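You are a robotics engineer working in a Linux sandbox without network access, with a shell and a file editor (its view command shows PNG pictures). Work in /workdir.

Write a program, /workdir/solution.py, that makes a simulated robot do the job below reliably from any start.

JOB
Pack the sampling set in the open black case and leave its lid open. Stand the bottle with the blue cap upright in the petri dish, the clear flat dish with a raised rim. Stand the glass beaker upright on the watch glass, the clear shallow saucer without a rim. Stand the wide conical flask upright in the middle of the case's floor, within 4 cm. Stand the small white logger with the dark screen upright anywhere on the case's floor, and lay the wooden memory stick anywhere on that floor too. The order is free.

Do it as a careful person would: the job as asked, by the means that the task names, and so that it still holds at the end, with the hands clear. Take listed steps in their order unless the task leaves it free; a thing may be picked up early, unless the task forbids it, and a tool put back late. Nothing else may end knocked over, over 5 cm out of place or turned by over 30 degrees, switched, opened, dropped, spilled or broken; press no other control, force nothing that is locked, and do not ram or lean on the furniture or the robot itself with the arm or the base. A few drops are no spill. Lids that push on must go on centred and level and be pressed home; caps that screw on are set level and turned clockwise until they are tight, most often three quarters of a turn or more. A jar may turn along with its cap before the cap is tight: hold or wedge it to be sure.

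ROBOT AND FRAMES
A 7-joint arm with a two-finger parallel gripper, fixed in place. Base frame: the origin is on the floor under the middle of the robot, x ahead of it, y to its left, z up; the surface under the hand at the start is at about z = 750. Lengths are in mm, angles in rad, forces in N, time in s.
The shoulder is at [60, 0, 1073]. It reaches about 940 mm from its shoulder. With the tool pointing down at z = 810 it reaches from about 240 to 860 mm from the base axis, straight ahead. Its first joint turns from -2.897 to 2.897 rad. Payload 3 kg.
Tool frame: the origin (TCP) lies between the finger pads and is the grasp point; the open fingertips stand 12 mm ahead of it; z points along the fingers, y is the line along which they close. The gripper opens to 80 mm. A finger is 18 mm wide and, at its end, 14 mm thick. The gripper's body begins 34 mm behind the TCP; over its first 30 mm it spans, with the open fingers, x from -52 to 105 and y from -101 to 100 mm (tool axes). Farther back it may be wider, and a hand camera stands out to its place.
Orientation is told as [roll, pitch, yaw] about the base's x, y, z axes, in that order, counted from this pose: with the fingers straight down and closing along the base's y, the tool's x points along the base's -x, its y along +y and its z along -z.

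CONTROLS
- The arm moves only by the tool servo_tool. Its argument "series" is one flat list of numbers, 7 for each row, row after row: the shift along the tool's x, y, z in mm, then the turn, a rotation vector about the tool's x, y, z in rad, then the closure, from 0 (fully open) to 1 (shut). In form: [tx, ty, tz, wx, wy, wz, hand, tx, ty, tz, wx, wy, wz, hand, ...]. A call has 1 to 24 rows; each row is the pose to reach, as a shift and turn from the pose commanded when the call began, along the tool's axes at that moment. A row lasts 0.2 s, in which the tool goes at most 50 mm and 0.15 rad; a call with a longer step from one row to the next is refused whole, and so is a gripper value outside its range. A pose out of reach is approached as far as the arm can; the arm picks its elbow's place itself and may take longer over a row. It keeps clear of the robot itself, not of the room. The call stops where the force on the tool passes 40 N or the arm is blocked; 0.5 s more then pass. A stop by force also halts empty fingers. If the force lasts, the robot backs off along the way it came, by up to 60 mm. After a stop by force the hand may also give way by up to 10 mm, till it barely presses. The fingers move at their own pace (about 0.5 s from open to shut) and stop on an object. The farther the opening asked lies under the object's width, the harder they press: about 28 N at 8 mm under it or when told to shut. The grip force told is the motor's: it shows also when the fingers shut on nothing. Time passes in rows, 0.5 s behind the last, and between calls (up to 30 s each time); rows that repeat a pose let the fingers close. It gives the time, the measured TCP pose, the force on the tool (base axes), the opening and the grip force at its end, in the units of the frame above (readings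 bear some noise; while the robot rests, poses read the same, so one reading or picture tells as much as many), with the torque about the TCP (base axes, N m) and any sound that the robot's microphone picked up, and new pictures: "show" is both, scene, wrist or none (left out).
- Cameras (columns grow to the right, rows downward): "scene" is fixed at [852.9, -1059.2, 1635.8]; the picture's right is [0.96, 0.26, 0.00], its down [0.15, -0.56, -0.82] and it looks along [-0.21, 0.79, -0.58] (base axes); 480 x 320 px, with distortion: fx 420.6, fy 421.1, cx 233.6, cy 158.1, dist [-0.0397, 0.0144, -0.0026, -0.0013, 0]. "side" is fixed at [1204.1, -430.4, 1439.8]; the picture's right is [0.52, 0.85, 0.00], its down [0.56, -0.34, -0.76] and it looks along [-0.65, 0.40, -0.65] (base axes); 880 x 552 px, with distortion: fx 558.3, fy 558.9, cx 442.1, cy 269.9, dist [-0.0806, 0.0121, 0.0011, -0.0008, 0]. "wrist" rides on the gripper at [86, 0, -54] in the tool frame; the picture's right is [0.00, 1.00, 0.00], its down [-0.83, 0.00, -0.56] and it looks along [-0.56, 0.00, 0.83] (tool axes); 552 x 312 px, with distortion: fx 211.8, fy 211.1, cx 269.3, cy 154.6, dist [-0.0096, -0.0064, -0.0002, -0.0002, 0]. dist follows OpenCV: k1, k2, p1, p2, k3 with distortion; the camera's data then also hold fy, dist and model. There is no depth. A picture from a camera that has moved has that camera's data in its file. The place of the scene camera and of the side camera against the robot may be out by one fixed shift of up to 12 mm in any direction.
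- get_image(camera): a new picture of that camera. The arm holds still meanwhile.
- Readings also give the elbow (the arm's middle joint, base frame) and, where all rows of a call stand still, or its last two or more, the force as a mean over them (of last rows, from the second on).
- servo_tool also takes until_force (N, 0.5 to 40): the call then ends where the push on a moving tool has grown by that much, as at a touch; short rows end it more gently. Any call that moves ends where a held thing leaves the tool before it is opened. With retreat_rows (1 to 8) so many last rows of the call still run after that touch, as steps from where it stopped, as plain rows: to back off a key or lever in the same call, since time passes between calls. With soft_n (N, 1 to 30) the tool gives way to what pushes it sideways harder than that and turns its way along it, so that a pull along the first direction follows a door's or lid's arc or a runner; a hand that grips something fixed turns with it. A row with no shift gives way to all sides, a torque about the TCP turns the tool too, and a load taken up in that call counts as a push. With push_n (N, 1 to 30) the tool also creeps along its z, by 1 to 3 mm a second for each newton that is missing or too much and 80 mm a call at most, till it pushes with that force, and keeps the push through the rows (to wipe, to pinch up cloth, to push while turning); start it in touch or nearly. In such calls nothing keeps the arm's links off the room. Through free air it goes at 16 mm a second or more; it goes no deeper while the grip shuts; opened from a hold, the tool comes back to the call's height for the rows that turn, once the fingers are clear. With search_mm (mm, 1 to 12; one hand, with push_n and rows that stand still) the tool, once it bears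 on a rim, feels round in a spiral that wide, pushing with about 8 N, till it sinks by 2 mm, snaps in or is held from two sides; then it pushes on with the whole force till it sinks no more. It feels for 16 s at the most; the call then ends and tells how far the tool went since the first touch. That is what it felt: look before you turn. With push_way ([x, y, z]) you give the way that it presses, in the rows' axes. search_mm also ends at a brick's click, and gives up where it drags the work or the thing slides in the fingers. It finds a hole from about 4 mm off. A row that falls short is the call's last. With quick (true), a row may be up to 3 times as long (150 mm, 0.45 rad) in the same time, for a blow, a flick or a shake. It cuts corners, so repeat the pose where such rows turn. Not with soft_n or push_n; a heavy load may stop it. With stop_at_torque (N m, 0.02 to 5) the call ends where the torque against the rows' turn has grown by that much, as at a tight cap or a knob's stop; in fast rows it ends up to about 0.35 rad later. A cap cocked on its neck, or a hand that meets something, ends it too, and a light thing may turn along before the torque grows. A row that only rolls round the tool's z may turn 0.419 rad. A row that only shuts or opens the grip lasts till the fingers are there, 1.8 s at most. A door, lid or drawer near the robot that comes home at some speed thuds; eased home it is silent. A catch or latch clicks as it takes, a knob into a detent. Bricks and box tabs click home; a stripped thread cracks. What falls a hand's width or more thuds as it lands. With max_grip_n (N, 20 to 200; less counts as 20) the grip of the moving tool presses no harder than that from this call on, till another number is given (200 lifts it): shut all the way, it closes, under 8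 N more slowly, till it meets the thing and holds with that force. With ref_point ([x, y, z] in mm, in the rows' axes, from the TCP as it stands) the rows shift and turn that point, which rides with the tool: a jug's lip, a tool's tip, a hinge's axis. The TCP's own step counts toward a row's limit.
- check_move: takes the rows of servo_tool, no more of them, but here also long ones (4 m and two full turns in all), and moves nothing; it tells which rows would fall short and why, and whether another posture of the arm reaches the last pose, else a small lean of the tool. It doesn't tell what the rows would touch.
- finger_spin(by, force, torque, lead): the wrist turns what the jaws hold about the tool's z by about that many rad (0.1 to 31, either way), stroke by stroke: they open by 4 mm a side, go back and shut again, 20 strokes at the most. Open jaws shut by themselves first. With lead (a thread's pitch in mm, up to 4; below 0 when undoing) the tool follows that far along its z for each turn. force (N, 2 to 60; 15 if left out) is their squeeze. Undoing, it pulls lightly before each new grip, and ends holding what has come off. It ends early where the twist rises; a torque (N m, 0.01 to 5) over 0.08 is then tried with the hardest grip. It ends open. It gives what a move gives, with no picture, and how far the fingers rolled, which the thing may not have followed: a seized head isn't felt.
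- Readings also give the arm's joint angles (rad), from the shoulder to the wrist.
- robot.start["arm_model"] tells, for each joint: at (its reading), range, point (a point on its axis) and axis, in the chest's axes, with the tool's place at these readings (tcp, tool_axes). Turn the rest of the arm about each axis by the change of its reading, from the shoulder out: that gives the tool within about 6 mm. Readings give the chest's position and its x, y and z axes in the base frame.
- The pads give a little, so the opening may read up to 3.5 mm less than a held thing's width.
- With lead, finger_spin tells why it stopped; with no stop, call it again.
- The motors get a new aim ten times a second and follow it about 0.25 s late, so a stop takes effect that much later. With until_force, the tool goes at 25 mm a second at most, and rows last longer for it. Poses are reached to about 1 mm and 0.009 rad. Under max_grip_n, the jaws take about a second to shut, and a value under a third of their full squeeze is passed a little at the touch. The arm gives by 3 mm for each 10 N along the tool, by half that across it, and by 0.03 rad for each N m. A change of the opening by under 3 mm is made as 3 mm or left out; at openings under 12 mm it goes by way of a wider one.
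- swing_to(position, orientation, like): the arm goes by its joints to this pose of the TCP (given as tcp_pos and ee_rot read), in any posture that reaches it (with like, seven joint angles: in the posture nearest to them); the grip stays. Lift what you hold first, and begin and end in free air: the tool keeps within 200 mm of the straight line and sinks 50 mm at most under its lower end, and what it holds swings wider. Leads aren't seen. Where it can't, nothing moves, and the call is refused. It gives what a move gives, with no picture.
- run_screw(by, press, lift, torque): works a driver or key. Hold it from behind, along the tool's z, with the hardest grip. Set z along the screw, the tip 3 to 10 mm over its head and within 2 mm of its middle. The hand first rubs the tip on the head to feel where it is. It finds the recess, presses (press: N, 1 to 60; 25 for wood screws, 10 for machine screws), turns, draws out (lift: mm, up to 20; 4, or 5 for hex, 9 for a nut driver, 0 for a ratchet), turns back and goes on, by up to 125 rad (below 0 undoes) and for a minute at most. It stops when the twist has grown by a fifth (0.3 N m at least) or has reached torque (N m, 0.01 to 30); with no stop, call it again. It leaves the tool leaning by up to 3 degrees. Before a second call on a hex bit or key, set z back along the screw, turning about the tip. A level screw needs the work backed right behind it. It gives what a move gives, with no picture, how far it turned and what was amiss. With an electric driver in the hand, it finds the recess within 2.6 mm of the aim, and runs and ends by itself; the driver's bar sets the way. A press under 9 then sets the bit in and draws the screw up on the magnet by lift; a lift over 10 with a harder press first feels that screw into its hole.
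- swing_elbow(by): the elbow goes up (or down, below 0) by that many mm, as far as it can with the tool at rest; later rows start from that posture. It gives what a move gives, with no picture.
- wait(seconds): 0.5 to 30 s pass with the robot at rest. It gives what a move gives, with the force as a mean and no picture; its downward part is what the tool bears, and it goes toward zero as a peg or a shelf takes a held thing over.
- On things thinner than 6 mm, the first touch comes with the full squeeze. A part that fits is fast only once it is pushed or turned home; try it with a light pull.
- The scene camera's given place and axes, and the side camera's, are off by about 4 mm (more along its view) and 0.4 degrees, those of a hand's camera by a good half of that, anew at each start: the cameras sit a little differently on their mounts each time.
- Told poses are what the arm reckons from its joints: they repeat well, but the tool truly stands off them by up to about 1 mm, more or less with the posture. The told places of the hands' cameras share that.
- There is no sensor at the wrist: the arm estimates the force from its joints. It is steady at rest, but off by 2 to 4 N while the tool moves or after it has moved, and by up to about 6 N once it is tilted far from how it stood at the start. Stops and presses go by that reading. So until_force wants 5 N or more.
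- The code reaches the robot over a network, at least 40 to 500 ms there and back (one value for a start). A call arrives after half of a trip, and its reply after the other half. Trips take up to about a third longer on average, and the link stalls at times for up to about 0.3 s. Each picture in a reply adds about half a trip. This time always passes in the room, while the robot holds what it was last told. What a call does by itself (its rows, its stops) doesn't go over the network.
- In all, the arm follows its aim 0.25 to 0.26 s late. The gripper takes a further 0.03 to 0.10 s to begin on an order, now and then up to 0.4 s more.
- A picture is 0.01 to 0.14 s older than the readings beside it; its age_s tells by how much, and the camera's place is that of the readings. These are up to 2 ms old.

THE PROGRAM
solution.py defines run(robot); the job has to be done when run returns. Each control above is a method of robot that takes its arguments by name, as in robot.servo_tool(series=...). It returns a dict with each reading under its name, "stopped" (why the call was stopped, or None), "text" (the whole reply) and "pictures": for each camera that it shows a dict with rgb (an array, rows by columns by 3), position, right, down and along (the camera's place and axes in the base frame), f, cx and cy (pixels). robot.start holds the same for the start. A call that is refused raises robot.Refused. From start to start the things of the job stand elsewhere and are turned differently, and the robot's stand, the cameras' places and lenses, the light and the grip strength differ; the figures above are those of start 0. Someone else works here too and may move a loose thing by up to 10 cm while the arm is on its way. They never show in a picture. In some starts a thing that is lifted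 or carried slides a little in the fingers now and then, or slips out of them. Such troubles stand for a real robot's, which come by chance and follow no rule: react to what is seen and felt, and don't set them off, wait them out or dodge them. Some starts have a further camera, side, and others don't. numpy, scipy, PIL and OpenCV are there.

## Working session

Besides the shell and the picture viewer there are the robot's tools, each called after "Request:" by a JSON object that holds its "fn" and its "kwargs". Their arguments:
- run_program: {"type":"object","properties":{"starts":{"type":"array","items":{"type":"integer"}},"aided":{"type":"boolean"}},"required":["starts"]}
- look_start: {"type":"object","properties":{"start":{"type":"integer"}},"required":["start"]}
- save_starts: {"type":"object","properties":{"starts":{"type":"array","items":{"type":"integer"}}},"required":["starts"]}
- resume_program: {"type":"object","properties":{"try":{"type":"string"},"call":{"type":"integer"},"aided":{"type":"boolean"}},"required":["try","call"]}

Start 0 reads:
time: 0.0
tcp_pos: [476.9, -42.1, 1035.1]
ee_rot: [0.0, 0.0, 0.0]
force: [0.0, 0.0, 0.0]
wrist_torque: [0.0, 0.0, 0.0]
opening: 80.0
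finger_force: 0.0
joint angles: [-0.082, -0.344, -0.019, 2.536, -0.007, 0.949, -0.096]
elbow: [31.0, 0.9, 1397.9]
chest position: [0.0, 0.0, 1073.1]
chest axes: [[1.0, 0.0004, 0.0], [-0.0004, 1.0, 0.0], [0.0, 0.0, 1.0]]
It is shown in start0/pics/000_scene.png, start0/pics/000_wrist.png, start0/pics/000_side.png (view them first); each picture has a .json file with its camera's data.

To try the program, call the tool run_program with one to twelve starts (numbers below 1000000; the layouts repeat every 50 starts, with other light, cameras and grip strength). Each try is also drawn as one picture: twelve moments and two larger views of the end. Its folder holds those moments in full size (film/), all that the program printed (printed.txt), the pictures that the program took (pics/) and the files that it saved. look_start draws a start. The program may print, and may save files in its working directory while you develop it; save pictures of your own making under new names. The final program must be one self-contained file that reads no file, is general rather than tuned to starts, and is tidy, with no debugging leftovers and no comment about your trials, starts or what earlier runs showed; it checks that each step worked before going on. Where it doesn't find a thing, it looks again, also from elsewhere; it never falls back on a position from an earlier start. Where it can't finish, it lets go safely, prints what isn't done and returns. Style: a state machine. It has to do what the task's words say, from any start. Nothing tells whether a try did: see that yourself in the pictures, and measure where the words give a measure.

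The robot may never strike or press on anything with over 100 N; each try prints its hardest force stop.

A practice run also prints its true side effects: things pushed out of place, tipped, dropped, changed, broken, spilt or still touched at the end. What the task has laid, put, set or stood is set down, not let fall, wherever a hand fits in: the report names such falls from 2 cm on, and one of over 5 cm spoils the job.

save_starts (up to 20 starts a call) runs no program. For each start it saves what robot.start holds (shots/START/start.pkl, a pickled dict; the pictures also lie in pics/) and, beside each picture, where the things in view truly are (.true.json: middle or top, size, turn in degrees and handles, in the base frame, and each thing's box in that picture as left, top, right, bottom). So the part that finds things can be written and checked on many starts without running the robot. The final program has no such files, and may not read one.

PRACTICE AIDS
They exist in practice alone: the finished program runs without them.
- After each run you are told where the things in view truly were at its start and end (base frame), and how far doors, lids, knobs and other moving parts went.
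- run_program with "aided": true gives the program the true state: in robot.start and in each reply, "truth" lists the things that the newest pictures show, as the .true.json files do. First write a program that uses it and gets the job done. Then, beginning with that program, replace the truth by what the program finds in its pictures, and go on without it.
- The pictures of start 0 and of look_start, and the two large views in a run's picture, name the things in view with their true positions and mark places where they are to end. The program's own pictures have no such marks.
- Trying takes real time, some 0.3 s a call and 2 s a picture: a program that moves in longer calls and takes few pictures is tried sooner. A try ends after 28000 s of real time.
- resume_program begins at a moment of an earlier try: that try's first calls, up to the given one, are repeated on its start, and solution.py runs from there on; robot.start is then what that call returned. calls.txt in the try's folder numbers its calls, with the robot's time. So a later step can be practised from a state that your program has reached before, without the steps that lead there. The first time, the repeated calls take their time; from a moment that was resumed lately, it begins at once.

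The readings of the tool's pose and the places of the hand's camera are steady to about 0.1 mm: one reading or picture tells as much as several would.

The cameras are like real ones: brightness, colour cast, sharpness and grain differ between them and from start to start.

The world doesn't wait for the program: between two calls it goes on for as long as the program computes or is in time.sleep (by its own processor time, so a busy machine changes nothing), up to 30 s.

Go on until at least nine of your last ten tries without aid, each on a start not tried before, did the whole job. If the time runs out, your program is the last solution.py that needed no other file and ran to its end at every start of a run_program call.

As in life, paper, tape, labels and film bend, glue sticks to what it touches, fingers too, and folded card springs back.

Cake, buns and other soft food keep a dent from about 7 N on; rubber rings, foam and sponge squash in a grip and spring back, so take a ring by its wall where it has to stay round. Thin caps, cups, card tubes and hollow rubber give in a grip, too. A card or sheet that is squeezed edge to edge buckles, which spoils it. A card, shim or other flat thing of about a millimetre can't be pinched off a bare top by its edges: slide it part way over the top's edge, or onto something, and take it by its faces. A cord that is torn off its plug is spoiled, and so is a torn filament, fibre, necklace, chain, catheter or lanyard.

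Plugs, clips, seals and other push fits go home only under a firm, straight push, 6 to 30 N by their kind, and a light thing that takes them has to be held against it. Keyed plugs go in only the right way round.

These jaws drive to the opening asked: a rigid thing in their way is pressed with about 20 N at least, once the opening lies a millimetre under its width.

```bash
cd /workdir; ls -laR . | head -50; cat start0/pics/*.json; nproc; free -g; python3 -V; pip list 2>/dev/null | head -50
```

```text
.:
total 16
drwxr-xr-x  4 agent agent 4096 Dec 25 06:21 .
drwxr-xr-x 22 root  root  4096 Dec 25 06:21 ..
drwxr-xr-x  2 agent agent 4096 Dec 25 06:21 pics
drwxr-xr-x  3 agent agent 4096 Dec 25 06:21 start0

./pics:
total 8
drwxr-xr-x 2 agent agent 4096 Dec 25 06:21 .
drwxr-xr-x 4 agent agent 4096 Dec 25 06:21 ..

./start0:
total 12
drwxr-xr-x 3 agent agent 4096 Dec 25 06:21 .
drwxr-xr-x 4 agent agent 4096 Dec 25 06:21 ..
drwxr-xr-x 2 agent agent 4096 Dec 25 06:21 pics

./start0/pics:
total 1212
drwxr-xr-x 2 agent agent   4096 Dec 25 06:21 .
drwxr-xr-x 3 agent agent   4096 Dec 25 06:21 ..
-rw-r--r-- 1 agent agent    276 Jan  1  1970 000_scene.json
-rw-r--r-- 1 agent agent 269174 Jan  1  1970 000_scene.png
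-rw-r--r-- 1 agent agent    276 Jan  1  1970 000_side.json
-rw-r--r-- 1 agent agent 685140 Jan  1  1970 000_side.png
-rw-r--r-- 1 agent agent    271 Jan  1  1970 000_wrist.json
-rw-r--r-- 1 agent agent 261907 Jan  1  1970 000_wrist.png
{"position": [852.9, -1059.2, 1635.8], "right": [0.9648, 0.263, 0.0], "down": [0.1519, -0.5573, -0.8163], "along": [-0.2147, 0.7876, -0.5776], "f": 420.6, "cx": 233.6, "cy": 158.1, "fy": 421.1, "dist": [-0.0397, 0.0144, -0.0026, -0.0013, 0], "model": "radial", "age_s": 0.028}{"position": [1204.1, -430.4, 1439.8], "right": [0.5225, 0.8526, 0.0], "down": [0.5566, -0.3411, -0.7575], "along": [-0.6459, 0.3958, -0.6528], "f": 558.3, "cx": 442.1, "cy": 269.9, "fy": 558.9, "dist": [-0.0806, 0.0121, 0.0011, -0.0008, 0], "model": "radial", "age_s": 0.035}{"position": [390.7, -42.0, 1089.8], "right": [-0.0007, 1.0, 0.002], "down": [0.827, -0.0005, 0.5622], "along": [0.5622, 0.002, -0.827], "f": 211.8, "cx": 269.3, "cy": 154.6, "fy": 211.1, "dist": [-0.0096, -0.0064, -0.0002, -0.0002, 0], "model": "radial", "age_s": 0.049}2
               total        used        free      shared  buff/cache   available
Mem:               3           0           3           0           0           3
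Swap:              0           0           0
Python 3.13.15
```

View /workdir/start0/pics/000_scene.png

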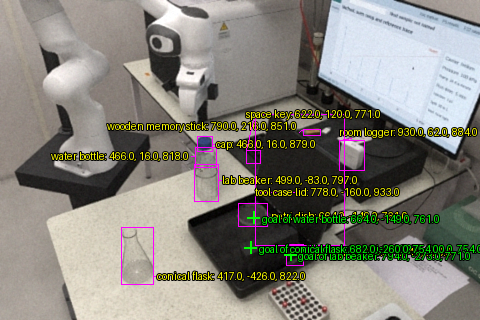

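View /workdir/start0/pics/000_wrist.png

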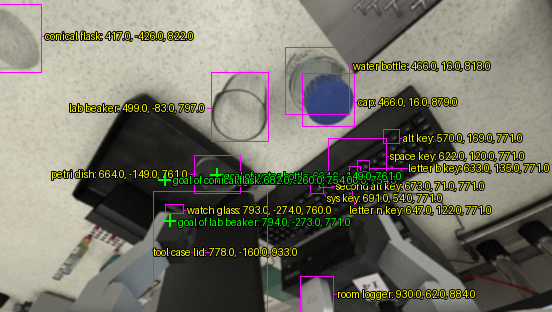

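View /workdir/start0/pics/000_side.png

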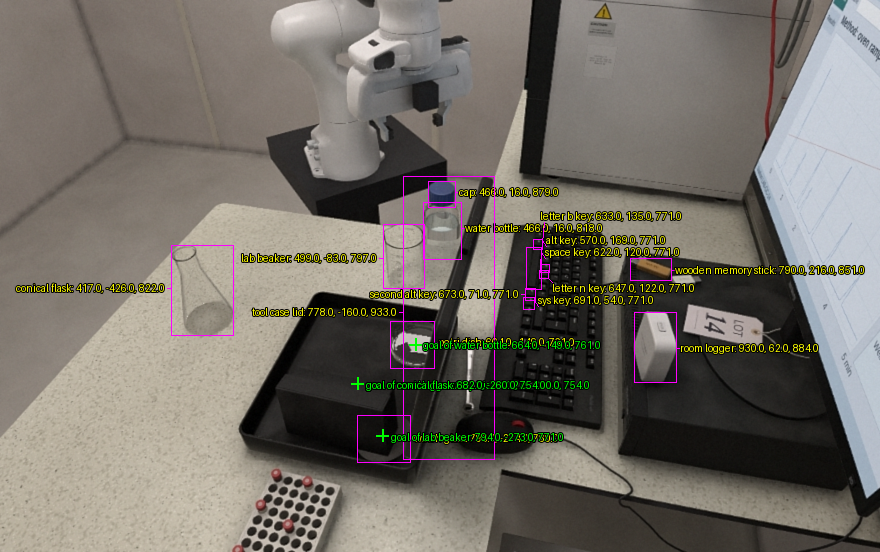

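Request:
{"fn": "save_starts", "kwargs": {"starts": [0,1,2,3,4,5,6,7,8,9,10,11,12,13,14,15,16,17,18,19]}}

```text
shots/0: start.pkl, pics/000_scene.true.json, pics/000_wrist.true.json, pics/000_side.true.json
shots/1: start.pkl, pics/000_scene.true.json, pics/000_wrist.true.json, pics/000_side.true.json
shots/2: start.pkl, pics/000_scene.true.json, pics/000_wrist.true.json, pics/000_side.true.json
shots/3: start.pkl, pics/000_scene.true.json, pics/000_wrist.true.json, pics/000_side.true.json
shots/4: start.pkl, pics/000_scene.true.json, pics/000_wrist.true.json, pics/000_side.true.json
shots/5: start.pkl, pics/000_scene.true.json, pics/000_wrist.true.json, pics/000_side.true.json
shots/6: start.pkl, pics/000_scene.true.json, pics/000_wrist.true.json, pics/000_side.true.json
shots/7: start.pkl, pics/000_scene.true.json, pics/000_wrist.true.json, pics/000_side.true.json
shots/8: start.pkl, pics/000_scene.true.json, pics/000_wrist.true.json, pics/000_side.true.json
shots/9: start.pkl, pics/000_scene.true.json, pics/000_wrist.true.json, pics/000_side.true.json
shots/10: start.pkl, pics/000_scene.true.json, pics/000_wrist.true.json, pics/000_side.true.json
shots/11: start.pkl, pics/000_scene.true.json, pics/000_wrist.true.json, pics/000_side.true.json
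shots/12: start.pkl, pics/000_scene.true.json, pics/000_wrist.true.json, pics/000_side.true.json
shots/13: start.pkl, pics/000_scene.true.json, pics/000_wrist.true.json, pics/000_side.true.json
shots/14: start.pkl, pics/000_scene.true.json, pics/000_wrist.true.json, pics/000_side.true.json
shots/15: start.pkl, pics/000_scene.true.json, pics/000_wrist.true.json, pics/000_side.true.json
shots/16: start.pkl, pics/000_scene.true.json, pics/000_wrist.true.json, pics/000_side.true.json
shots/17: start.pkl, pics/000_scene.true.json, pics/000_wrist.true.json, pics/000_side.true.json
shots/18: start.pkl, pics/000_scene.true.json, pics/000_wrist.true.json, pics/000_side.true.json
shots/19: start.pkl, pics/000_scene.true.json, pics/000_wrist.true.json, pics/000_side.true.json
```

```bash
cd /workdir; python3 -c "
import numpy, scipy, cv2, PIL; print(numpy.__version__, scipy.__version__, cv2.__version__, PIL.__version__)"; python3 -c "import torch" ; python3 -c "import sklearn"; python3 -c "import matplotlib"; python3 -c "import numba"; which gcc g++ cc clang; lscpu | head -30; df -h .
```

```text
2.3.5 1.16.1 4.12.0 12.3.0
Filesystem      Size  Used Avail Use% Mounted on
/dev/vda        252G  1.4G   80G   2% /Traceback (most recent call last):
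  File "<string>", line 1, in <module>
    import torch
ModuleNotFoundError: No module named 'torch'
Traceback (most recent call last):
  File "<string>", line 1, in <module>
    import sklearn
ModuleNotFoundError: No module named 'sklearn'
Traceback (most recent call last):
  File "<string>", line 1, in <module>
    import matplotlib
ModuleNotFoundError: No module named 'matplotlib'
Traceback (most recent call last):
  File "<string>", line 1, in <module>
    import numba
ModuleNotFoundError: No module named 'numba'
which: no gcc in (/usr/local/sbin:/usr/local/bin:/usr/sbin:/usr/bin:/sbin:/bin)
which: no g++ in (/usr/local/sbin:/usr/local/bin:/usr/sbin:/usr/bin:/sbin:/bin)
which: no cc in (/usr/local/sbin:/usr/local/bin:/usr/sbin:/usr/bin:/sbin:/bin)
which: no clang in (/usr/local/sbin:/usr/local/bin:/usr/sbin:/usr/bin:/sbin:/bin)
bash: lscpu: command not found
```

Request:
{"fn": "save_starts", "kwargs": {"starts": [20,21,22,23,24,25,26,27,28,29,30,31,32,33,34,35,36,37,38,39]}}

```text
shots/20: start.pkl, pics/000_scene.true.json, pics/000_wrist.true.json, pics/000_side.true.json
shots/21: start.pkl, pics/000_scene.true.json, pics/000_wrist.true.json, pics/000_side.true.json
shots/22: start.pkl, pics/000_scene.true.json, pics/000_wrist.true.json, pics/000_side.true.json
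shots/23: start.pkl, pics/000_scene.true.json, pics/000_wrist.true.json, pics/000_side.true.json
shots/24: start.pkl, pics/000_scene.true.json, pics/000_wrist.true.json, pics/000_side.true.json
shots/25: start.pkl, pics/000_scene.true.json, pics/000_wrist.true.json, pics/000_side.true.json
shots/26: start.pkl, pics/000_scene.true.json, pics/000_wrist.true.json, pics/000_side.true.json
shots/27: start.pkl, pics/000_scene.true.json, pics/000_wrist.true.json, pics/000_side.true.json
shots/28: start.pkl, pics/000_scene.true.json, pics/000_wrist.true.json, pics/000_side.true.json
shots/29: start.pkl, pics/000_scene.true.json, pics/000_wrist.true.json, pics/000_side.true.json
shots/30: start.pkl, pics/000_scene.true.json, pics/000_wrist.true.json, pics/000_side.true.json
shots/31: start.pkl, pics/000_scene.true.json, pics/000_wrist.true.json, pics/000_side.true.json
shots/32: start.pkl, pics/000_scene.true.json, pics/000_wrist.true.json, pics/000_side.true.json
shots/33: start.pkl, pics/000_scene.true.json, pics/000_wrist.true.json, pics/000_side.true.json
shots/34: start.pkl, pics/000_scene.true.json, pics/000_wrist.true.json, pics/000_side.true.json
shots/35: start.pkl, pics/000_scene.true.json, pics/000_wrist.true.json, pics/000_side.true.json
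shots/36: start.pkl, pics/000_scene.true.json, pics/000_wrist.true.json, pics/000_side.true.json
shots/37: start.pkl, pics/000_scene.true.json, pics/000_wrist.true.json, pics/000_side.true.json
shots/38: start.pkl, pics/000_scene.true.json, pics/000_wrist.true.json, pics/000_side.true.json
shots/39: start.pkl, pics/000_scene.true.json, pics/000_wrist.true.json, pics/000_side.true.json
```

```bash
cd /workdir; cat > tab.py <<'E'
import pickle,json,glob,sys,os
def truth(s):
    T={}
    for f in glob.glob(f'shots/{s}/pics/*.true.json'):
        for t in json.load(open(f))['things']: T[t['name']]=t
    return T
if __name__=='__main__':
  for s in sorted(int(x) for x in os.listdir('shots')):
    d=pickle.load(open(f'shots/{s}/start.pkl','rb'))
    T=truth(s)
    print('==',s,d['tcp_pos'],d['ee_rot'],list(d['pictures']),d['chest position'])
    for n,t in T.items():
        if 'key' in n: continue
        print('   ',n,t.get('centre',t.get('top')),t.get('size'),t.get('yaw'),t.get('tilt'),t.get('foot_top_z'),t.get('now',''),t.get('pivot',''))
E
python3 tab.py | head -230
```

```text
== 0 [476.9, -42.1, 1035.1] [0.0, 0.0, 0.0] ['scene', 'wrist', 'side'] [0.0, 0.0, 1073.1]
    wooden memory stick [790.0, 216.0, 851.0] [21.0, 64.0, 10.0] 116.0 0 [846.0, 856.0]  
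    tool case [682.0, -260.0, 754.0] [270.0, 230.0] -44.0 None None  
    room logger [930.0, 62.0, 884.0] [68.0, 28.0, 76.0] 145.0 0 [846.0, 922.0]  
    water bottle [466.0, 16.0, 818.0] [70.0, 70.0, 136.0] -41.0 0 [750.0, 886.0]  
    petri dish [664.0, -149.0, 761.0] [88.0, 88.0, 14.0] 46.0 0 [754.0, 768.0]  
    lab beaker [499.0, -83.0, 797.0] [75.0, 71.0, 95.0] 38.0 0 [750.0, 845.0]  
    watch glass [793.0, -274.0, 760.0] [80.0, 80.0, 11.0] 47.0 9 [747.0, 773.0]  
    conical flask [417.0, -426.0, 822.0] [84.0, 84.0, 145.0] 178.0 0 [750.0, 895.0]  
    cap [466.0, 16.0, 879.0] [47.0, 47.0, 26.0] -41.0 0 [866.0, 892.0]  
    tool case lid [778.0, -160.0, 933.0] None None None None 100.0 [768.0, -170.0, 808.0]
== 1 [196.5, 360.2, 1128.5] [0.0, 0.0, 0.0] ['scene', 'wrist', 'side'] [-0.1, 0.2, 1073.2]
    wooden memory stick [435.0, 613.0, 851.0] [21.0, 64.0, 10.0] -150.0 0 [846.0, 856.0]  
    tool case [601.0, 72.0, 754.0] [270.0, 230.0] 95.0 None None  
    room logger [653.0, 617.0, 884.0] [68.0, 28.0, 76.0] -167.0 0 [846.0, 922.0]  
    water bottle [398.0, 90.0, 818.0] [70.0, 70.0, 136.0] 151.0 0 [750.0, 886.0]  
    petri dish [542.0, -24.0, 761.0] [88.0, 88.0, 14.0] -175.0 0 [754.0, 768.0]  
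    lab beaker [319.0, 225.0, 797.0] [75.0, 71.0, 95.0] 11.0 0 [750.0, 845.0]  
    watch glass [525.0, 155.0, 759.0] [80.0, 80.0, 11.0] -175.0 0 [754.0, 765.0]  
    conical flask [500.0, -181.0, 822.0] [84.0, 84.0, 145.0] 38.0 0 [750.0, 895.0]  
== 2 [299.9, 417.7, 1109.4] [0.0, 0.0, 0.0] ['scene', 'wrist', 'side'] [-0.1, 0.1, 1073.1]
    wooden memory stick [361.0, 668.0, 851.0] [21.0, 64.0, 10.0] -155.0 0 [846.0, 856.0]  
    tool case [597.0, 202.0, 754.0] [270.0, 230.0] 99.0 None None  
    room logger [613.0, 722.0, 884.0] [68.0, 28.0, 76.0] -12.0 0 [846.0, 922.0]  
    water bottle [371.0, 141.0, 818.0] [70.0, 70.0, 136.0] -93.0 0 [750.0, 886.0]  
    petri dish [544.0, 103.0, 761.0] [88.0, 88.0, 14.0] -171.0 0 [754.0, 768.0]  
    lab beaker [358.0, 253.0, 797.0] [75.0, 71.0, 95.0] 133.0 0 [750.0, 845.0]  
    watch glass [516.0, 281.0, 759.0] [80.0, 80.0, 11.0] -171.0 0 [754.0, 765.0]  
    conical flask [395.0, -69.0, 822.0] [84.0, 84.0, 145.0] -111.0 0 [750.0, 895.0]  
    tool case lid [461.0, 181.0, 933.0] None None None None 100.0 [473.0, 183.0, 808.0]
== 3 [386.7, -169.0, 1045.6] [0.0, 0.0, 0.0] ['scene', 'wrist', 'side'] [-0.1, -0.1, 1073.0]
    wooden memory stick [728.0, 195.0, 851.0] [21.0, 64.0, 10.0] -56.0 0 [846.0, 856.0]  
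    tool case [544.0, -233.0, 770.0] [290.0, 250.0, 40.0] -135.0 0 [750.0, 790.0]  
    room logger [912.0, 29.0, 884.0] [68.0, 28.0, 76.0] 9.0 0 [846.0, 922.0]  
    water bottle [344.0, -160.0, 818.0] [70.0, 70.0, 136.0] -96.0 0 [750.0, 886.0]  
    petri dish [656.0, -217.0, 761.0] [88.0, 88.0, 14.0] -45.0 0 [754.0, 768.0]  
    lab beaker [360.0, -7.0, 797.0] [75.0, 71.0, 95.0] 82.0 0 [750.0, 845.0]  
    watch glass [529.0, -345.0, 759.0] [80.0, 80.0, 11.0] -45.0 0 [754.0, 765.0]  
    conical flask [302.0, -404.0, 822.0] [84.0, 84.0, 145.0] 56.0 0 [750.0, 895.0]  
    cap [344.0, -160.0, 879.0] [47.0, 47.0, 26.0] -96.0 0 [866.0, 892.0]  
    tool case lid [642.0, -330.0, 933.0] None None None None 100.0 [633.0, -321.0, 808.0]
    small black box [686.0, -307.0, 792.0] [145.0, 80.0, 46.0] -135.0 90 [752.0, 833.0]  
== 4 [402.0, 209.5, 1123.1] [0.0, 0.0, 0.002] ['scene', 'wrist', 'side'] [0.0, -0.1, 1073.0]
    wooden memory stick [726.0, 206.0, 851.0] [21.0, 64.0, 10.0] 148.0 0 [846.0, 856.0]  
    tool case [544.0, -233.0, 754.0] [270.0, 230.0] -135.0 None None  
    room logger [916.0, 34.0, 884.0] [68.0, 28.0, 76.0] 23.0 0 [846.0, 922.0]  
    water bottle [385.0, -128.0, 818.0] [70.0, 70.0, 136.0] -109.0 0 [750.0, 886.0]  
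    petri dish [656.0, -217.0, 761.0] [88.0, 88.0, 14.0] -45.0 0 [754.0, 768.0]  
    lab beaker [471.0, -16.0, 797.0] [75.0, 71.0, 95.0] -81.0 0 [750.0, 845.0]  
    watch glass [529.0, -345.0, 759.0] [80.0, 80.0, 11.0] -45.0 0 [754.0, 765.0]  
    conical flask [259.0, -438.0, 822.0] [84.0, 84.0, 145.0] -100.0 0 [750.0, 895.0]  
    lot tag [433.0, 481.0, 1330.0] [60.0, 105.0, 0.0] -45.0 90 [1276.0, 1383.0]  
== 5 [390.8, 62.1, 1040.4] [0.003, -0.001, -0.005] ['scene', 'wrist', 'side'] [-0.2, -0.0, 1073.0]
    wooden memory stick [399.0, 678.0, 851.0] [21.0, 64.0, 10.0] 13.0 0 [846.0, 856.0]  
    tool case [673.0, 137.0, 770.0] [290.0, 250.0, 40.0] 99.0 0 [750.0, 790.0]  
    room logger [627.0, 643.0, 884.0] [68.0, 28.0, 76.0] 180.0 0 [846.0, 922.0]  
    water bottle [358.0, 135.0, 818.0] [70.0, 70.0, 136.0] -25.0 0 [750.0, 886.0]  
    petri dish [620.0, 38.0, 761.0] [88.0, 88.0, 14.0] -171.0 0 [754.0, 768.0]  
    lab beaker [366.0, 281.0, 797.0] [75.0, 71.0, 95.0] 2.0 0 [750.0, 845.0]  
    watch glass [592.0, 216.0, 759.0] [80.0, 80.0, 11.0] -171.0 0 [754.0, 765.0]  
    conical flask [384.0, -230.0, 822.0] [84.0, 84.0, 145.0] 86.0 0 [750.0, 895.0]  
    cap [358.0, 135.0, 879.0] [47.0, 47.0, 26.0] -25.0 0 [866.0, 892.0]  
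    tool case lid [536.0, 116.0, 933.0] None None None None 100.0 [549.0, 118.0, 808.0]
    10 mm spanner [525.0, 62.0, 753.0] [141.0, 23.0, 7.0] -76.0 1 [749.0, 758.0]  
    small black box [742.0, 209.0, 796.0] [145.0, 80.0, 46.0] -84.0 84 [754.0, 839.0]  
== 6 [198.7, 335.5, 1071.5] [0.0, 0.0, 0.002] ['scene', 'wrist', 'side'] [0.1, -0.1, 1073.1]
    wooden memory stick [643.0, 560.0, 851.0] [21.0, 64.0, 10.0] 177.0 0 [846.0, 856.0]  
    tool case [709.0, 34.0, 754.0] [270.0, 230.0] -104.0 None None  
    room logger [715.0, 566.0, 884.0] [68.0, 28.0, 76.0] -151.0 0 [846.0, 922.0]  
    water bottle [470.0, 118.0, 818.0] [70.0, 70.0, 136.0] -102.0 0 [750.0, 886.0]  
    petri dish [797.0, 104.0, 761.0] [88.0, 88.0, 14.0] -14.0 0 [754.0, 768.0]  
    lab beaker [406.0, 225.0, 797.0] [75.0, 71.0, 95.0] 19.0 0 [750.0, 845.0]  
    watch glass [753.0, -70.0, 759.0] [80.0, 80.0, 11.0] -14.0 0 [754.0, 765.0]  
    conical flask [365.0, -109.0, 822.0] [84.0, 84.0, 145.0] 171.0 0 [750.0, 895.0]  
== 7 [390.5, 126.9, 1057.5] [0.0, 0.0, 0.002] ['scene', 'wrist', 'side'] [-0.0, 0.2, 1073.0]
    wooden memory stick [759.0, 166.0, 851.0] [21.0, 64.0, 10.0] 143.0 0 [846.0, 856.0]  
    tool case [576.0, -317.0, 754.0] [270.0, 230.0] -136.0 None None  
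    room logger [912.0, 43.0, 884.0] [68.0, 28.0, 76.0] 83.0 0 [846.0, 922.0]  
    water bottle [337.0, -165.0, 818.0] [70.0, 70.0, 136.0] -156.0 0 [750.0, 886.0]  
    petri dish [688.0, -303.0, 761.0] [88.0, 88.0, 14.0] -46.0 0 [754.0, 768.0]  
    lab beaker [448.0, -43.0, 797.0] [75.0, 71.0, 95.0] 50.0 0 [750.0, 845.0]  
    watch glass [558.0, -428.0, 759.0] [80.0, 80.0, 11.0] -46.0 0 [754.0, 765.0]  
    conical flask [219.0, -235.0, 822.0] [84.0, 84.0, 145.0] -159.0 0 [750.0, 895.0]  
== 8 [364.9, 320.1, 1123.5] [0.0, -0.002, 0.002] ['scene', 'wrist', 'side'] [0.0, -0.1, 1073.0]
    wooden memory stick [374.0, 680.0, 851.0] [21.0, 64.0, 10.0] -8.0 0 [846.0, 856.0]  
    tool case [600.0, 170.0, 754.0] [270.0, 230.0] -90.0 None None  
    room logger [647.0, 623.0, 884.0] [68.0, 28.0, 76.0] -17.0 0 [846.0, 922.0]  
    water bottle [399.0, 56.0, 818.0] [70.0, 70.0, 136.0] -84.0 0 [750.0, 886.0]  
    petri dish [668.0, 260.0, 761.0] [88.0, 88.0, 14.0] 0.0 0 [754.0, 768.0]  
    lab beaker [318.0, 245.0, 797.0] [75.0, 71.0, 95.0] -25.0 0 [750.0, 845.0]  
    watch glass [668.0, 80.0, 759.0] [80.0, 80.0, 11.0] 0.0 0 [754.0, 765.0]  
    conical flask [354.0, -112.0, 822.0] [84.0, 84.0, 145.0] -85.0 0 [750.0, 895.0]  
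    cap [399.0, 56.0, 879.0] [47.0, 47.0, 26.0] -84.0 0 [866.0, 892.0]  
== 9 [479.0, 77.0, 1072.3] [-0.002, 0.0, 0.002] ['scene', 'wrist', 'side'] [-0.0, -0.0, 1072.9]
    wooden memory stick [724.0, 208.0, 851.0] [21.0, 64.0, 10.0] -69.0 0 [846.0, 856.0]  
    tool case [544.0, -233.0, 754.0] [270.0, 230.0] -135.0 None None  
    room logger [944.0, 77.0, 884.0] [68.0, 28.0, 76.0] -57.0 0 [846.0, 922.0]  
    water bottle [257.0, -235.0, 818.0] [70.0, 70.0, 136.0] 22.0 0 [750.0, 886.0]  
    petri dish [656.0, -218.0, 761.0] [88.0, 88.0, 14.0] -45.0 0 [754.0, 768.0]  
    lab beaker [409.0, 40.0, 797.0] [75.0, 71.0, 95.0] -179.0 0 [750.0, 845.0]  
    watch glass [529.0, -345.0, 759.0] [80.0, 80.0, 11.0] -45.0 0 [754.0, 765.0]  
    conical flask [305.0, -499.0, 822.0] [84.0, 84.0, 145.0] 173.0 0 [750.0, 895.0]  
== 10 [331.6, -253.9, 1097.5] [0.0, 0.002, 0.0] ['scene', 'wrist', 'side'] [0.1, -0.1, 1073.3]
    wooden memory stick [765.0, 200.0, 851.0] [21.0, 64.0, 10.0] -123.0 0 [846.0, 856.0]  
    tool case [580.0, -268.0, 770.0] [290.0, 250.0, 40.0] -135.0 0 [750.0, 790.0]  
    room logger [815.0, 97.0, 884.0] [68.0, 28.0, 76.0] -55.0 0 [846.0, 922.0]  
    water bottle [419.0, -160.0, 818.0] [70.0, 70.0, 136.0] 129.0 0 [750.0, 886.0]  
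    petri dish [691.0, -253.0, 761.0] [88.0, 88.0, 14.0] -45.0 0 [754.0, 768.0]  
    lab beaker [508.0, -65.0, 797.0] [75.0, 71.0, 95.0] -8.0 0 [750.0, 845.0]  
    watch glass [564.0, -380.0, 759.0] [80.0, 80.0, 11.0] -45.0 0 [754.0, 765.0]  
    conical flask [305.0, -500.0, 822.0] [84.0, 84.0, 145.0] -66.0 0 [750.0, 895.0]  
    cap [419.0, -160.0, 879.0] [47.0, 47.0, 26.0] 129.0 0 [866.0, 892.0]  
    tool case lid [677.0, -366.0, 933.0] None None None None 100.0 [668.0, -357.0, 808.0]
== 11 [317.0, -339.7, 1128.6] [-0.002, 0.0, 0.0] ['scene', 'wrist', 'side'] [-0.1, -0.0, 1073.1]
    wooden memory stick [764.0, 172.0, 851.0] [21.0, 64.0, 10.0] 114.0 0 [846.0, 856.0]  
    tool case [601.0, -274.0, 754.0] [270.0, 230.0] 45.0 None None  
    room logger [872.0, 48.0, 884.0] [68.0, 28.0, 76.0] -21.0 0 [846.0, 922.0]  
    water bottle [324.0, -177.0, 818.0] [70.0, 70.0, 136.0] 35.0 0 [750.0, 886.0]  
    petri dish [489.0, -290.0, 761.0] [88.0, 88.0, 14.0] 135.0 0 [754.0, 768.0]  
    lab beaker [459.0, -23.0, 797.0] [75.0, 71.0, 95.0] 177.0 0 [750.0, 845.0]  
    watch glass [617.0, -162.0, 759.0] [80.0, 80.0, 11.0] 135.0 0 [754.0, 765.0]  
    conical flask [222.0, -392.0, 822.0] [84.0, 84.0, 145.0] 99.0 0 [750.0, 895.0]  
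    cap [324.0, -177.0, 879.0] [47.0, 47.0, 26.0] 35.0 0 [866.0, 892.0]  
    tool case lid [503.0, -176.0, 933.0] None None None None 100.0 [513.0, -186.0, 808.0]
    10 mm spanner [453.0, -198.0, 753.0] [141.0, 23.0, 7.0] -126.0 1 [749.0, 758.0]  
== 12 [371.5, 398.8, 1109.8] [0.0, 0.0, 0.002] ['scene', 'wrist', 'side'] [-0.0, 0.1, 1072.9]
    wooden memory stick [394.0, 724.0, 851.0] [21.0, 64.0, 10.0] -74.0 0 [846.0, 856.0]  
    tool case [624.0, 295.0, 754.0] [270.0, 230.0] 175.0 None None  
    room logger [619.0, 717.0, 884.0] [68.0, 28.0, 76.0] 15.0 0 [846.0, 922.0]  
    water bottle [387.0, 137.0, 818.0] [70.0, 70.0, 136.0] 115.0 0 [750.0, 886.0]  
    petri dish [707.0, 219.0, 761.0] [88.0, 88.0, 14.0] -95.0 0 [754.0, 768.0]  
    lab beaker [316.0, 330.0, 797.0] [75.0, 71.0, 95.0] -131.0 0 [750.0, 845.0]  
    watch glass [528.0, 235.0, 759.0] [80.0, 80.0, 11.0] -95.0 0 [754.0, 765.0]  
    conical flask [418.0, -94.0, 822.0] [84.0, 84.0, 145.0] -60.0 0 [750.0, 895.0]  
    cap [387.0, 137.0, 879.0] [47.0, 47.0, 26.0] 115.0 0 [866.0, 892.0]  
== 13 [267.6, 484.1, 1076.4] [-0.003, 0.004, 0.0] ['scene', 'wrist', 'side'] [-0.0, 0.0, 1073.1]
    wooden memory stick [449.0, 728.0, 851.0] [21.0, 64.0, 10.0] 13.0 0 [846.0, 856.0]  
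    tool case [650.0, 220.0, 754.0] [270.0, 230.0] -90.0 None None  
    room logger [695.0, 660.0, 884.0] [68.0, 28.0, 76.0] -139.0 0 [846.0, 922.0]  
    water bottle [368.0, 128.0, 818.0] [70.0, 70.0, 136.0] -28.0 0 [750.0, 886.0]  
    petri dish [718.0, 310.0, 761.0] [88.0, 88.0, 14.0] 0.0 0 [754.0, 768.0]  
    lab beaker [412.0, 293.0, 797.0] [75.0, 71.0, 95.0] -106.0 0 [750.0, 845.0]  
    watch glass [718.0, 130.0, 759.0] [80.0, 80.0, 11.0] 0.0 0 [754.0, 765.0]  
    conical flask [595.0, -80.0, 822.0] [84.0, 84.0, 145.0] -37.0 0 [750.0, 895.0]  
== 14 [510.8, -164.3, 1104.9] [0.0, 0.0, -0.002] ['scene', 'wrist', 'side'] [-0.1, 0.1, 1073.0]
    wooden memory stick [451.0, 664.0, 851.0] [21.0, 64.0, 10.0] -43.0 0 [846.0, 856.0]  
    tool case [693.0, 81.0, 754.0] [270.0, 230.0] -60.0 None None  
    room logger [663.0, 660.0, 884.0] [68.0, 28.0, 76.0] -95.0 0 [846.0, 922.0]  
    water bottle [382.0, 129.0, 818.0] [70.0, 70.0, 136.0] -28.0 0 [750.0, 886.0]  
    petri dish [706.0, 193.0, 761.0] [88.0, 88.0, 14.0] 30.0 0 [754.0, 768.0]  
    lab beaker [446.0, 262.0, 797.0] [75.0, 71.0, 95.0] 155.0 0 [750.0, 845.0]  
    watch glass [797.0, 38.0, 759.0] [80.0, 80.0, 11.0] 30.0 0 [754.0, 765.0]  
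    conical flask [389.0, 6.0, 822.0] [84.0, 84.0, 145.0] 9.0 0 [750.0, 895.0]  
    cap [382.0, 129.0, 879.0] [47.0, 47.0, 26.0] -28.0 0 [866.0, 892.0]  
== 15 [310.1, -269.4, 1116.2] [0.0, 0.0, 0.002] ['scene', 'wrist', 'side'] [0.0, -0.0, 1072.9]
    wooden memory stick [862.0, 131.0, 851.0] [21.0, 64.0, 10.0] -50.0 0 [846.0, 856.0]  
    tool case [612.0, -275.0, 754.0] [270.0, 230.0] -179.0 None None  
    room logger [969.0, 17.0, 884.0] [68.0, 28.0, 76.0] 126.0 0 [846.0, 922.0]  
    water bottle [376.0, -109.0, 818.0] [70.0, 70.0, 136.0] -2.0 0 [750.0, 886.0]  
    petri dish [704.0, -342.0, 761.0] [88.0, 88.0, 14.0] -89.0 0 [754.0, 768.0]  
    lab beaker [478.0, 40.0, 797.0] [75.0, 71.0, 95.0] -127.0 0 [750.0, 845.0]  
    watch glass [524.0, -345.0, 759.0] [80.0, 80.0, 11.0] -89.0 0 [754.0, 765.0]  
    conical flask [345.0, -373.0, 822.0] [84.0, 84.0, 145.0] 34.0 0 [750.0, 895.0]  
    cap [376.0, -109.0, 879.0] [47.0, 47.0, 26.0] -2.0 0 [866.0, 892.0]  
    tool case lid [615.0, -414.0, 933.0] None None None None 100.0 [615.0, -400.0, 808.0]
== 16 [431.8, 229.6, 1051.0] [0.0, 0.0, 0.0] ['scene', 'wrist', 'side'] [0.1, 0.1, 1073.0]
    wooden memory stick [785.0, 152.0, 851.0] [21.0, 64.0, 10.0] -96.0 0 [846.0, 856.0]  
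    tool case [567.0, -221.0, 754.0] [270.0, 230.0] -41.0 None None  
    room logger [899.0, 62.0, 884.0] [68.0, 28.0, 76.0] -135.0 0 [846.0, 922.0]  
    water bottle [273.0, -235.0, 818.0] [70.0, 70.0, 136.0] -147.0 0 [750.0, 886.0]  
    petri dish [544.0, -110.0, 761.0] [88.0, 88.0, 14.0] 49.0 0 [754.0, 768.0]  
    lab beaker [464.0, 6.0, 797.0] [75.0, 71.0, 95.0] -92.0 0 [750.0, 845.0]  
    watch glass [680.0, -228.0, 759.0] [80.0, 80.0, 11.0] 49.0 0 [754.0, 765.0]  
    conical flask [385.0, -484.0, 822.0] [84.0, 84.0, 145.0] 12.0 0 [750.0, 895.0]  
== 17 [396.1, 108.1, 1109.8] [0.0, 0.0, 0.0] ['scene', 'wrist', 'side'] [0.0, 0.0, 1073.2]
    wooden memory stick [413.0, 623.0, 851.0] [21.0, 64.0, 10.0] -128.0 0 [846.0, 856.0]  
    tool case [641.0, 150.0, 770.0] [290.0, 250.0, 40.0] 91.0 0 [750.0, 790.0]  
    room logger [664.0, 620.0, 884.0] [68.0, 28.0, 76.0] -174.0 0 [846.0, 922.0]  
    water bottle [414.0, 76.0, 818.0] [70.0, 70.0, 136.0] 29.0 0 [750.0, 886.0]  
    petri dish [575.0, 58.0, 761.0] [88.0, 88.0, 14.0] -179.0 0 [754.0, 768.0]  
    lab beaker [350.0, 250.0, 797.0] [75.0, 71.0, 95.0] -162.0 0 [750.0, 845.0]  
    watch glass [571.0, 238.0, 759.0] [80.0, 80.0, 11.0] -179.0 0 [754.0, 765.0]  
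    conical flask [490.0, -211.0, 822.0] [84.0, 84.0, 145.0] -141.0 0 [750.0, 895.0]  
    tool case lid [503.0, 147.0, 933.0] None None None None 100.0 [516.0, 147.0, 808.0]
    cap [414.0, 76.0, 879.0] [47.0, 47.0, 26.0] 29.0 0 [866.0, 892.0]  
    10 mm spanner [483.0, 95.0, 753.0] [141.0, 23.0, 7.0] -79.0 1 [749.0, 758.0]  
    black box lid [687.0, 215.0, 789.0] [152.0, 87.0, 28.0] -87.0 0 [775.0, 803.0]  
== 18 [425.0, 168.7, 1114.9] [0.002, 0.0, -0.002] ['scene', 'wrist', 'side'] [-0.0, 0.0, 1073.0]
    wooden memory stick [407.0, 619.0, 851.0] [21.0, 64.0, 10.0] -177.0 0 [846.0, 856.0]  
    tool case [648.0, 205.0, 770.0] [290.0, 250.0, 40.0] 1.0 0 [750.0, 790.0]  
    room logger [663.0, 672.0, 884.0] [68.0, 28.0, 76.0] -12.0 0 [846.0, 922.0]  
    water bottle [399.0, 34.0, 818.0] [70.0, 70.0, 136.0] 3.0 0 [750.0, 886.0]  
    petri dish [556.0, 271.0, 761.0] [88.0, 88.0, 14.0] 91.0 0 [754.0, 768.0]  
    lab beaker [379.0, 207.0, 797.0] [75.0, 71.0, 95.0] 62.0 0 [750.0, 845.0]  
    watch glass [740.0, 274.0, 760.0] [80.0, 80.0, 11.0] 87.0 11 [744.0, 776.0]  
    conical flask [559.0, -189.0, 822.0] [84.0, 84.0, 145.0] -132.0 0 [750.0, 895.0]  
    cap [399.0, 34.0, 879.0] [47.0, 47.0, 26.0] 3.0 0 [866.0, 892.0]  
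    tool case lid [644.0, 343.0, 933.0] None None None None 100.0 [645.0, 330.0, 808.0]
== 19 [406.4, 177.1, 1113.4] [0.0, -0.002, 0.0] ['scene', 'wrist', 'side'] [0.1, -0.1, 1073.0]
    wooden memory stick [802.0, 209.0, 851.0] [21.0, 64.0, 10.0] -23.0 0 [846.0, 856.0]  
    tool case [547.0, -379.0, 754.0] [270.0, 230.0] 45.0 None None  
    room logger [962.0, 54.0, 884.0] [68.0, 28.0, 76.0] 142.0 0 [846.0, 922.0]  
    water bottle [445.0, -78.0, 818.0] [70.0, 70.0, 136.0] 136.0 0 [750.0, 886.0]  
    petri dish [436.0, -395.0, 761.0] [88.0, 88.0, 14.0] 135.0 0 [754.0, 768.0]  
    lab beaker [542.0, -41.0, 797.0] [75.0, 71.0, 95.0] -34.0 0 [750.0, 845.0]  
    watch glass [563.0, -267.0, 759.0] [80.0, 80.0, 11.0] 135.0 0 [754.0, 765.0]  
    conical flask [305.0, -462.0, 822.0] [84.0, 84.0, 145.0] 60.0 0 [750.0, 895.0]  
    cap [445.0, -78.0, 879.0] [47.0, 47.0, 26.0] 136.0 0 [866.0, 892.0]  
== 20 [195.3, 514.3, 1048.4] [-0.002, 0.002, -0.002] ['scene', 'wrist', 'side'] [-0.1, -0.1, 1072.9]
    wooden memory stick [341.0, 678.0, 851.0] [21.0, 64.0, 10.0] -154.0 0 [846.0, 856.0]  
    room logger [608.0, 689.0, 884.0] [68.0, 28.0, 76.0] 15.0 0 [846.0, 922.0]  
    water bottle [280.0, 186.0, 818.0] [70.0, 70.0, 136.0] -75.0 0 [750.0, 886.0]  
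    petri dish [695.0, 151.0, 761.0] [88.0, 88.0, 14.0] -87.0 0 [754.0, 768.0]  
    lab beaker [323.0, 294.0, 797.0] [75.0, 71.0, 95.0] -157.0 0 [750.0, 845.0]  
    watch glass [516.0, 141.0, 759.0] [80.0, 80.0, 11.0] -87.0 0 [754.0, 765.0]  
    conical flask [461.0, -111.0, 822.0] [84.0, 84.0, 145.0] -156.0 0 [750.0, 895.0]  
== 21 [401.5, -99.4, 1079.6] [0.0, 0.0, 0.0] ['scene', 'wrist', 'side'] [0.0, -0.0, 1073.0]
    wooden memory stick [749.0, 275.0, 851.0] [21.0, 64.0, 10.0] 162.0 0 [846.0, 856.0]  
    tool case [589.0, -255.0, 770.0] [290.0, 250.0, 40.0] 138.0 0 [750.0, 790.0]  
    room logger [912.0, 106.0, 884.0] [68.0, 28.0, 76.0] 35.0 0 [846.0, 922.0]  
    water bottle [367.0, -144.0, 818.0] [70.0, 70.0, 136.0] 64.0 0 [750.0, 886.0]  
    petri dish [611.0, -366.0, 761.0] [88.0, 88.0, 14.0] -132.0 0 [754.0, 768.0]  
    lab beaker [478.0, -31.0, 797.0] [75.0, 71.0, 95.0] 35.0 0 [750.0, 845.0]  
    watch glass [477.0, -246.0, 759.0] [80.0, 80.0, 11.0] -132.0 0 [754.0, 765.0]  
    conical flask [339.0, -349.0, 822.0] [84.0, 84.0, 145.0] -134.0 0 [750.0, 895.0]  
    cap [367.0, -144.0, 879.0] [47.0, 47.0, 26.0] 64.0 0 [866.0, 892.0]  
    tool case lid [497.0, -358.0, 933.0] None None None None 100.0 [506.0, -348.0, 808.0]
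    small black box [700.0, -279.0, 815.0] [145.0, 80.0, 46.0] -134.0 84 [755.0, 876.0]  
== 22 [395.0, 34.3, 1139.5] [0.0, 0.0, 0.0] ['scene', 'wrist', 'side'] [-0.1, -0.0, 1072.9]
    wooden memory stick [443.0, 564.0, 851.0] [21.0, 64.0, 10.0] 137.0 0 [846.0, 856.0]  Traceback (most recent call last):
  File "/workdir/tab.py", line 14, in <module>
    print('   ',n,t.get('centre',t.get('top')),t.get('size'),t.get('yaw'),t.get('tilt'),t.get('foot_top_z'),t.get('now',''),t.get('pivot',''))
    ~~~~~^^^^^^^^^^^^^^^^^^^^^^^^^^^^^^^^^^^^^^^^^^^^^^^^^^^^^^^^^^^^^^^^^^^^^^^^^^^^^^^^^^^^^^^^^^^^^^^^^^^^^^^^^^^^^^^^^^^^^^^^^^^^^^^^^^^^^
BrokenPipeError: [Errno 32] Broken pipe
```

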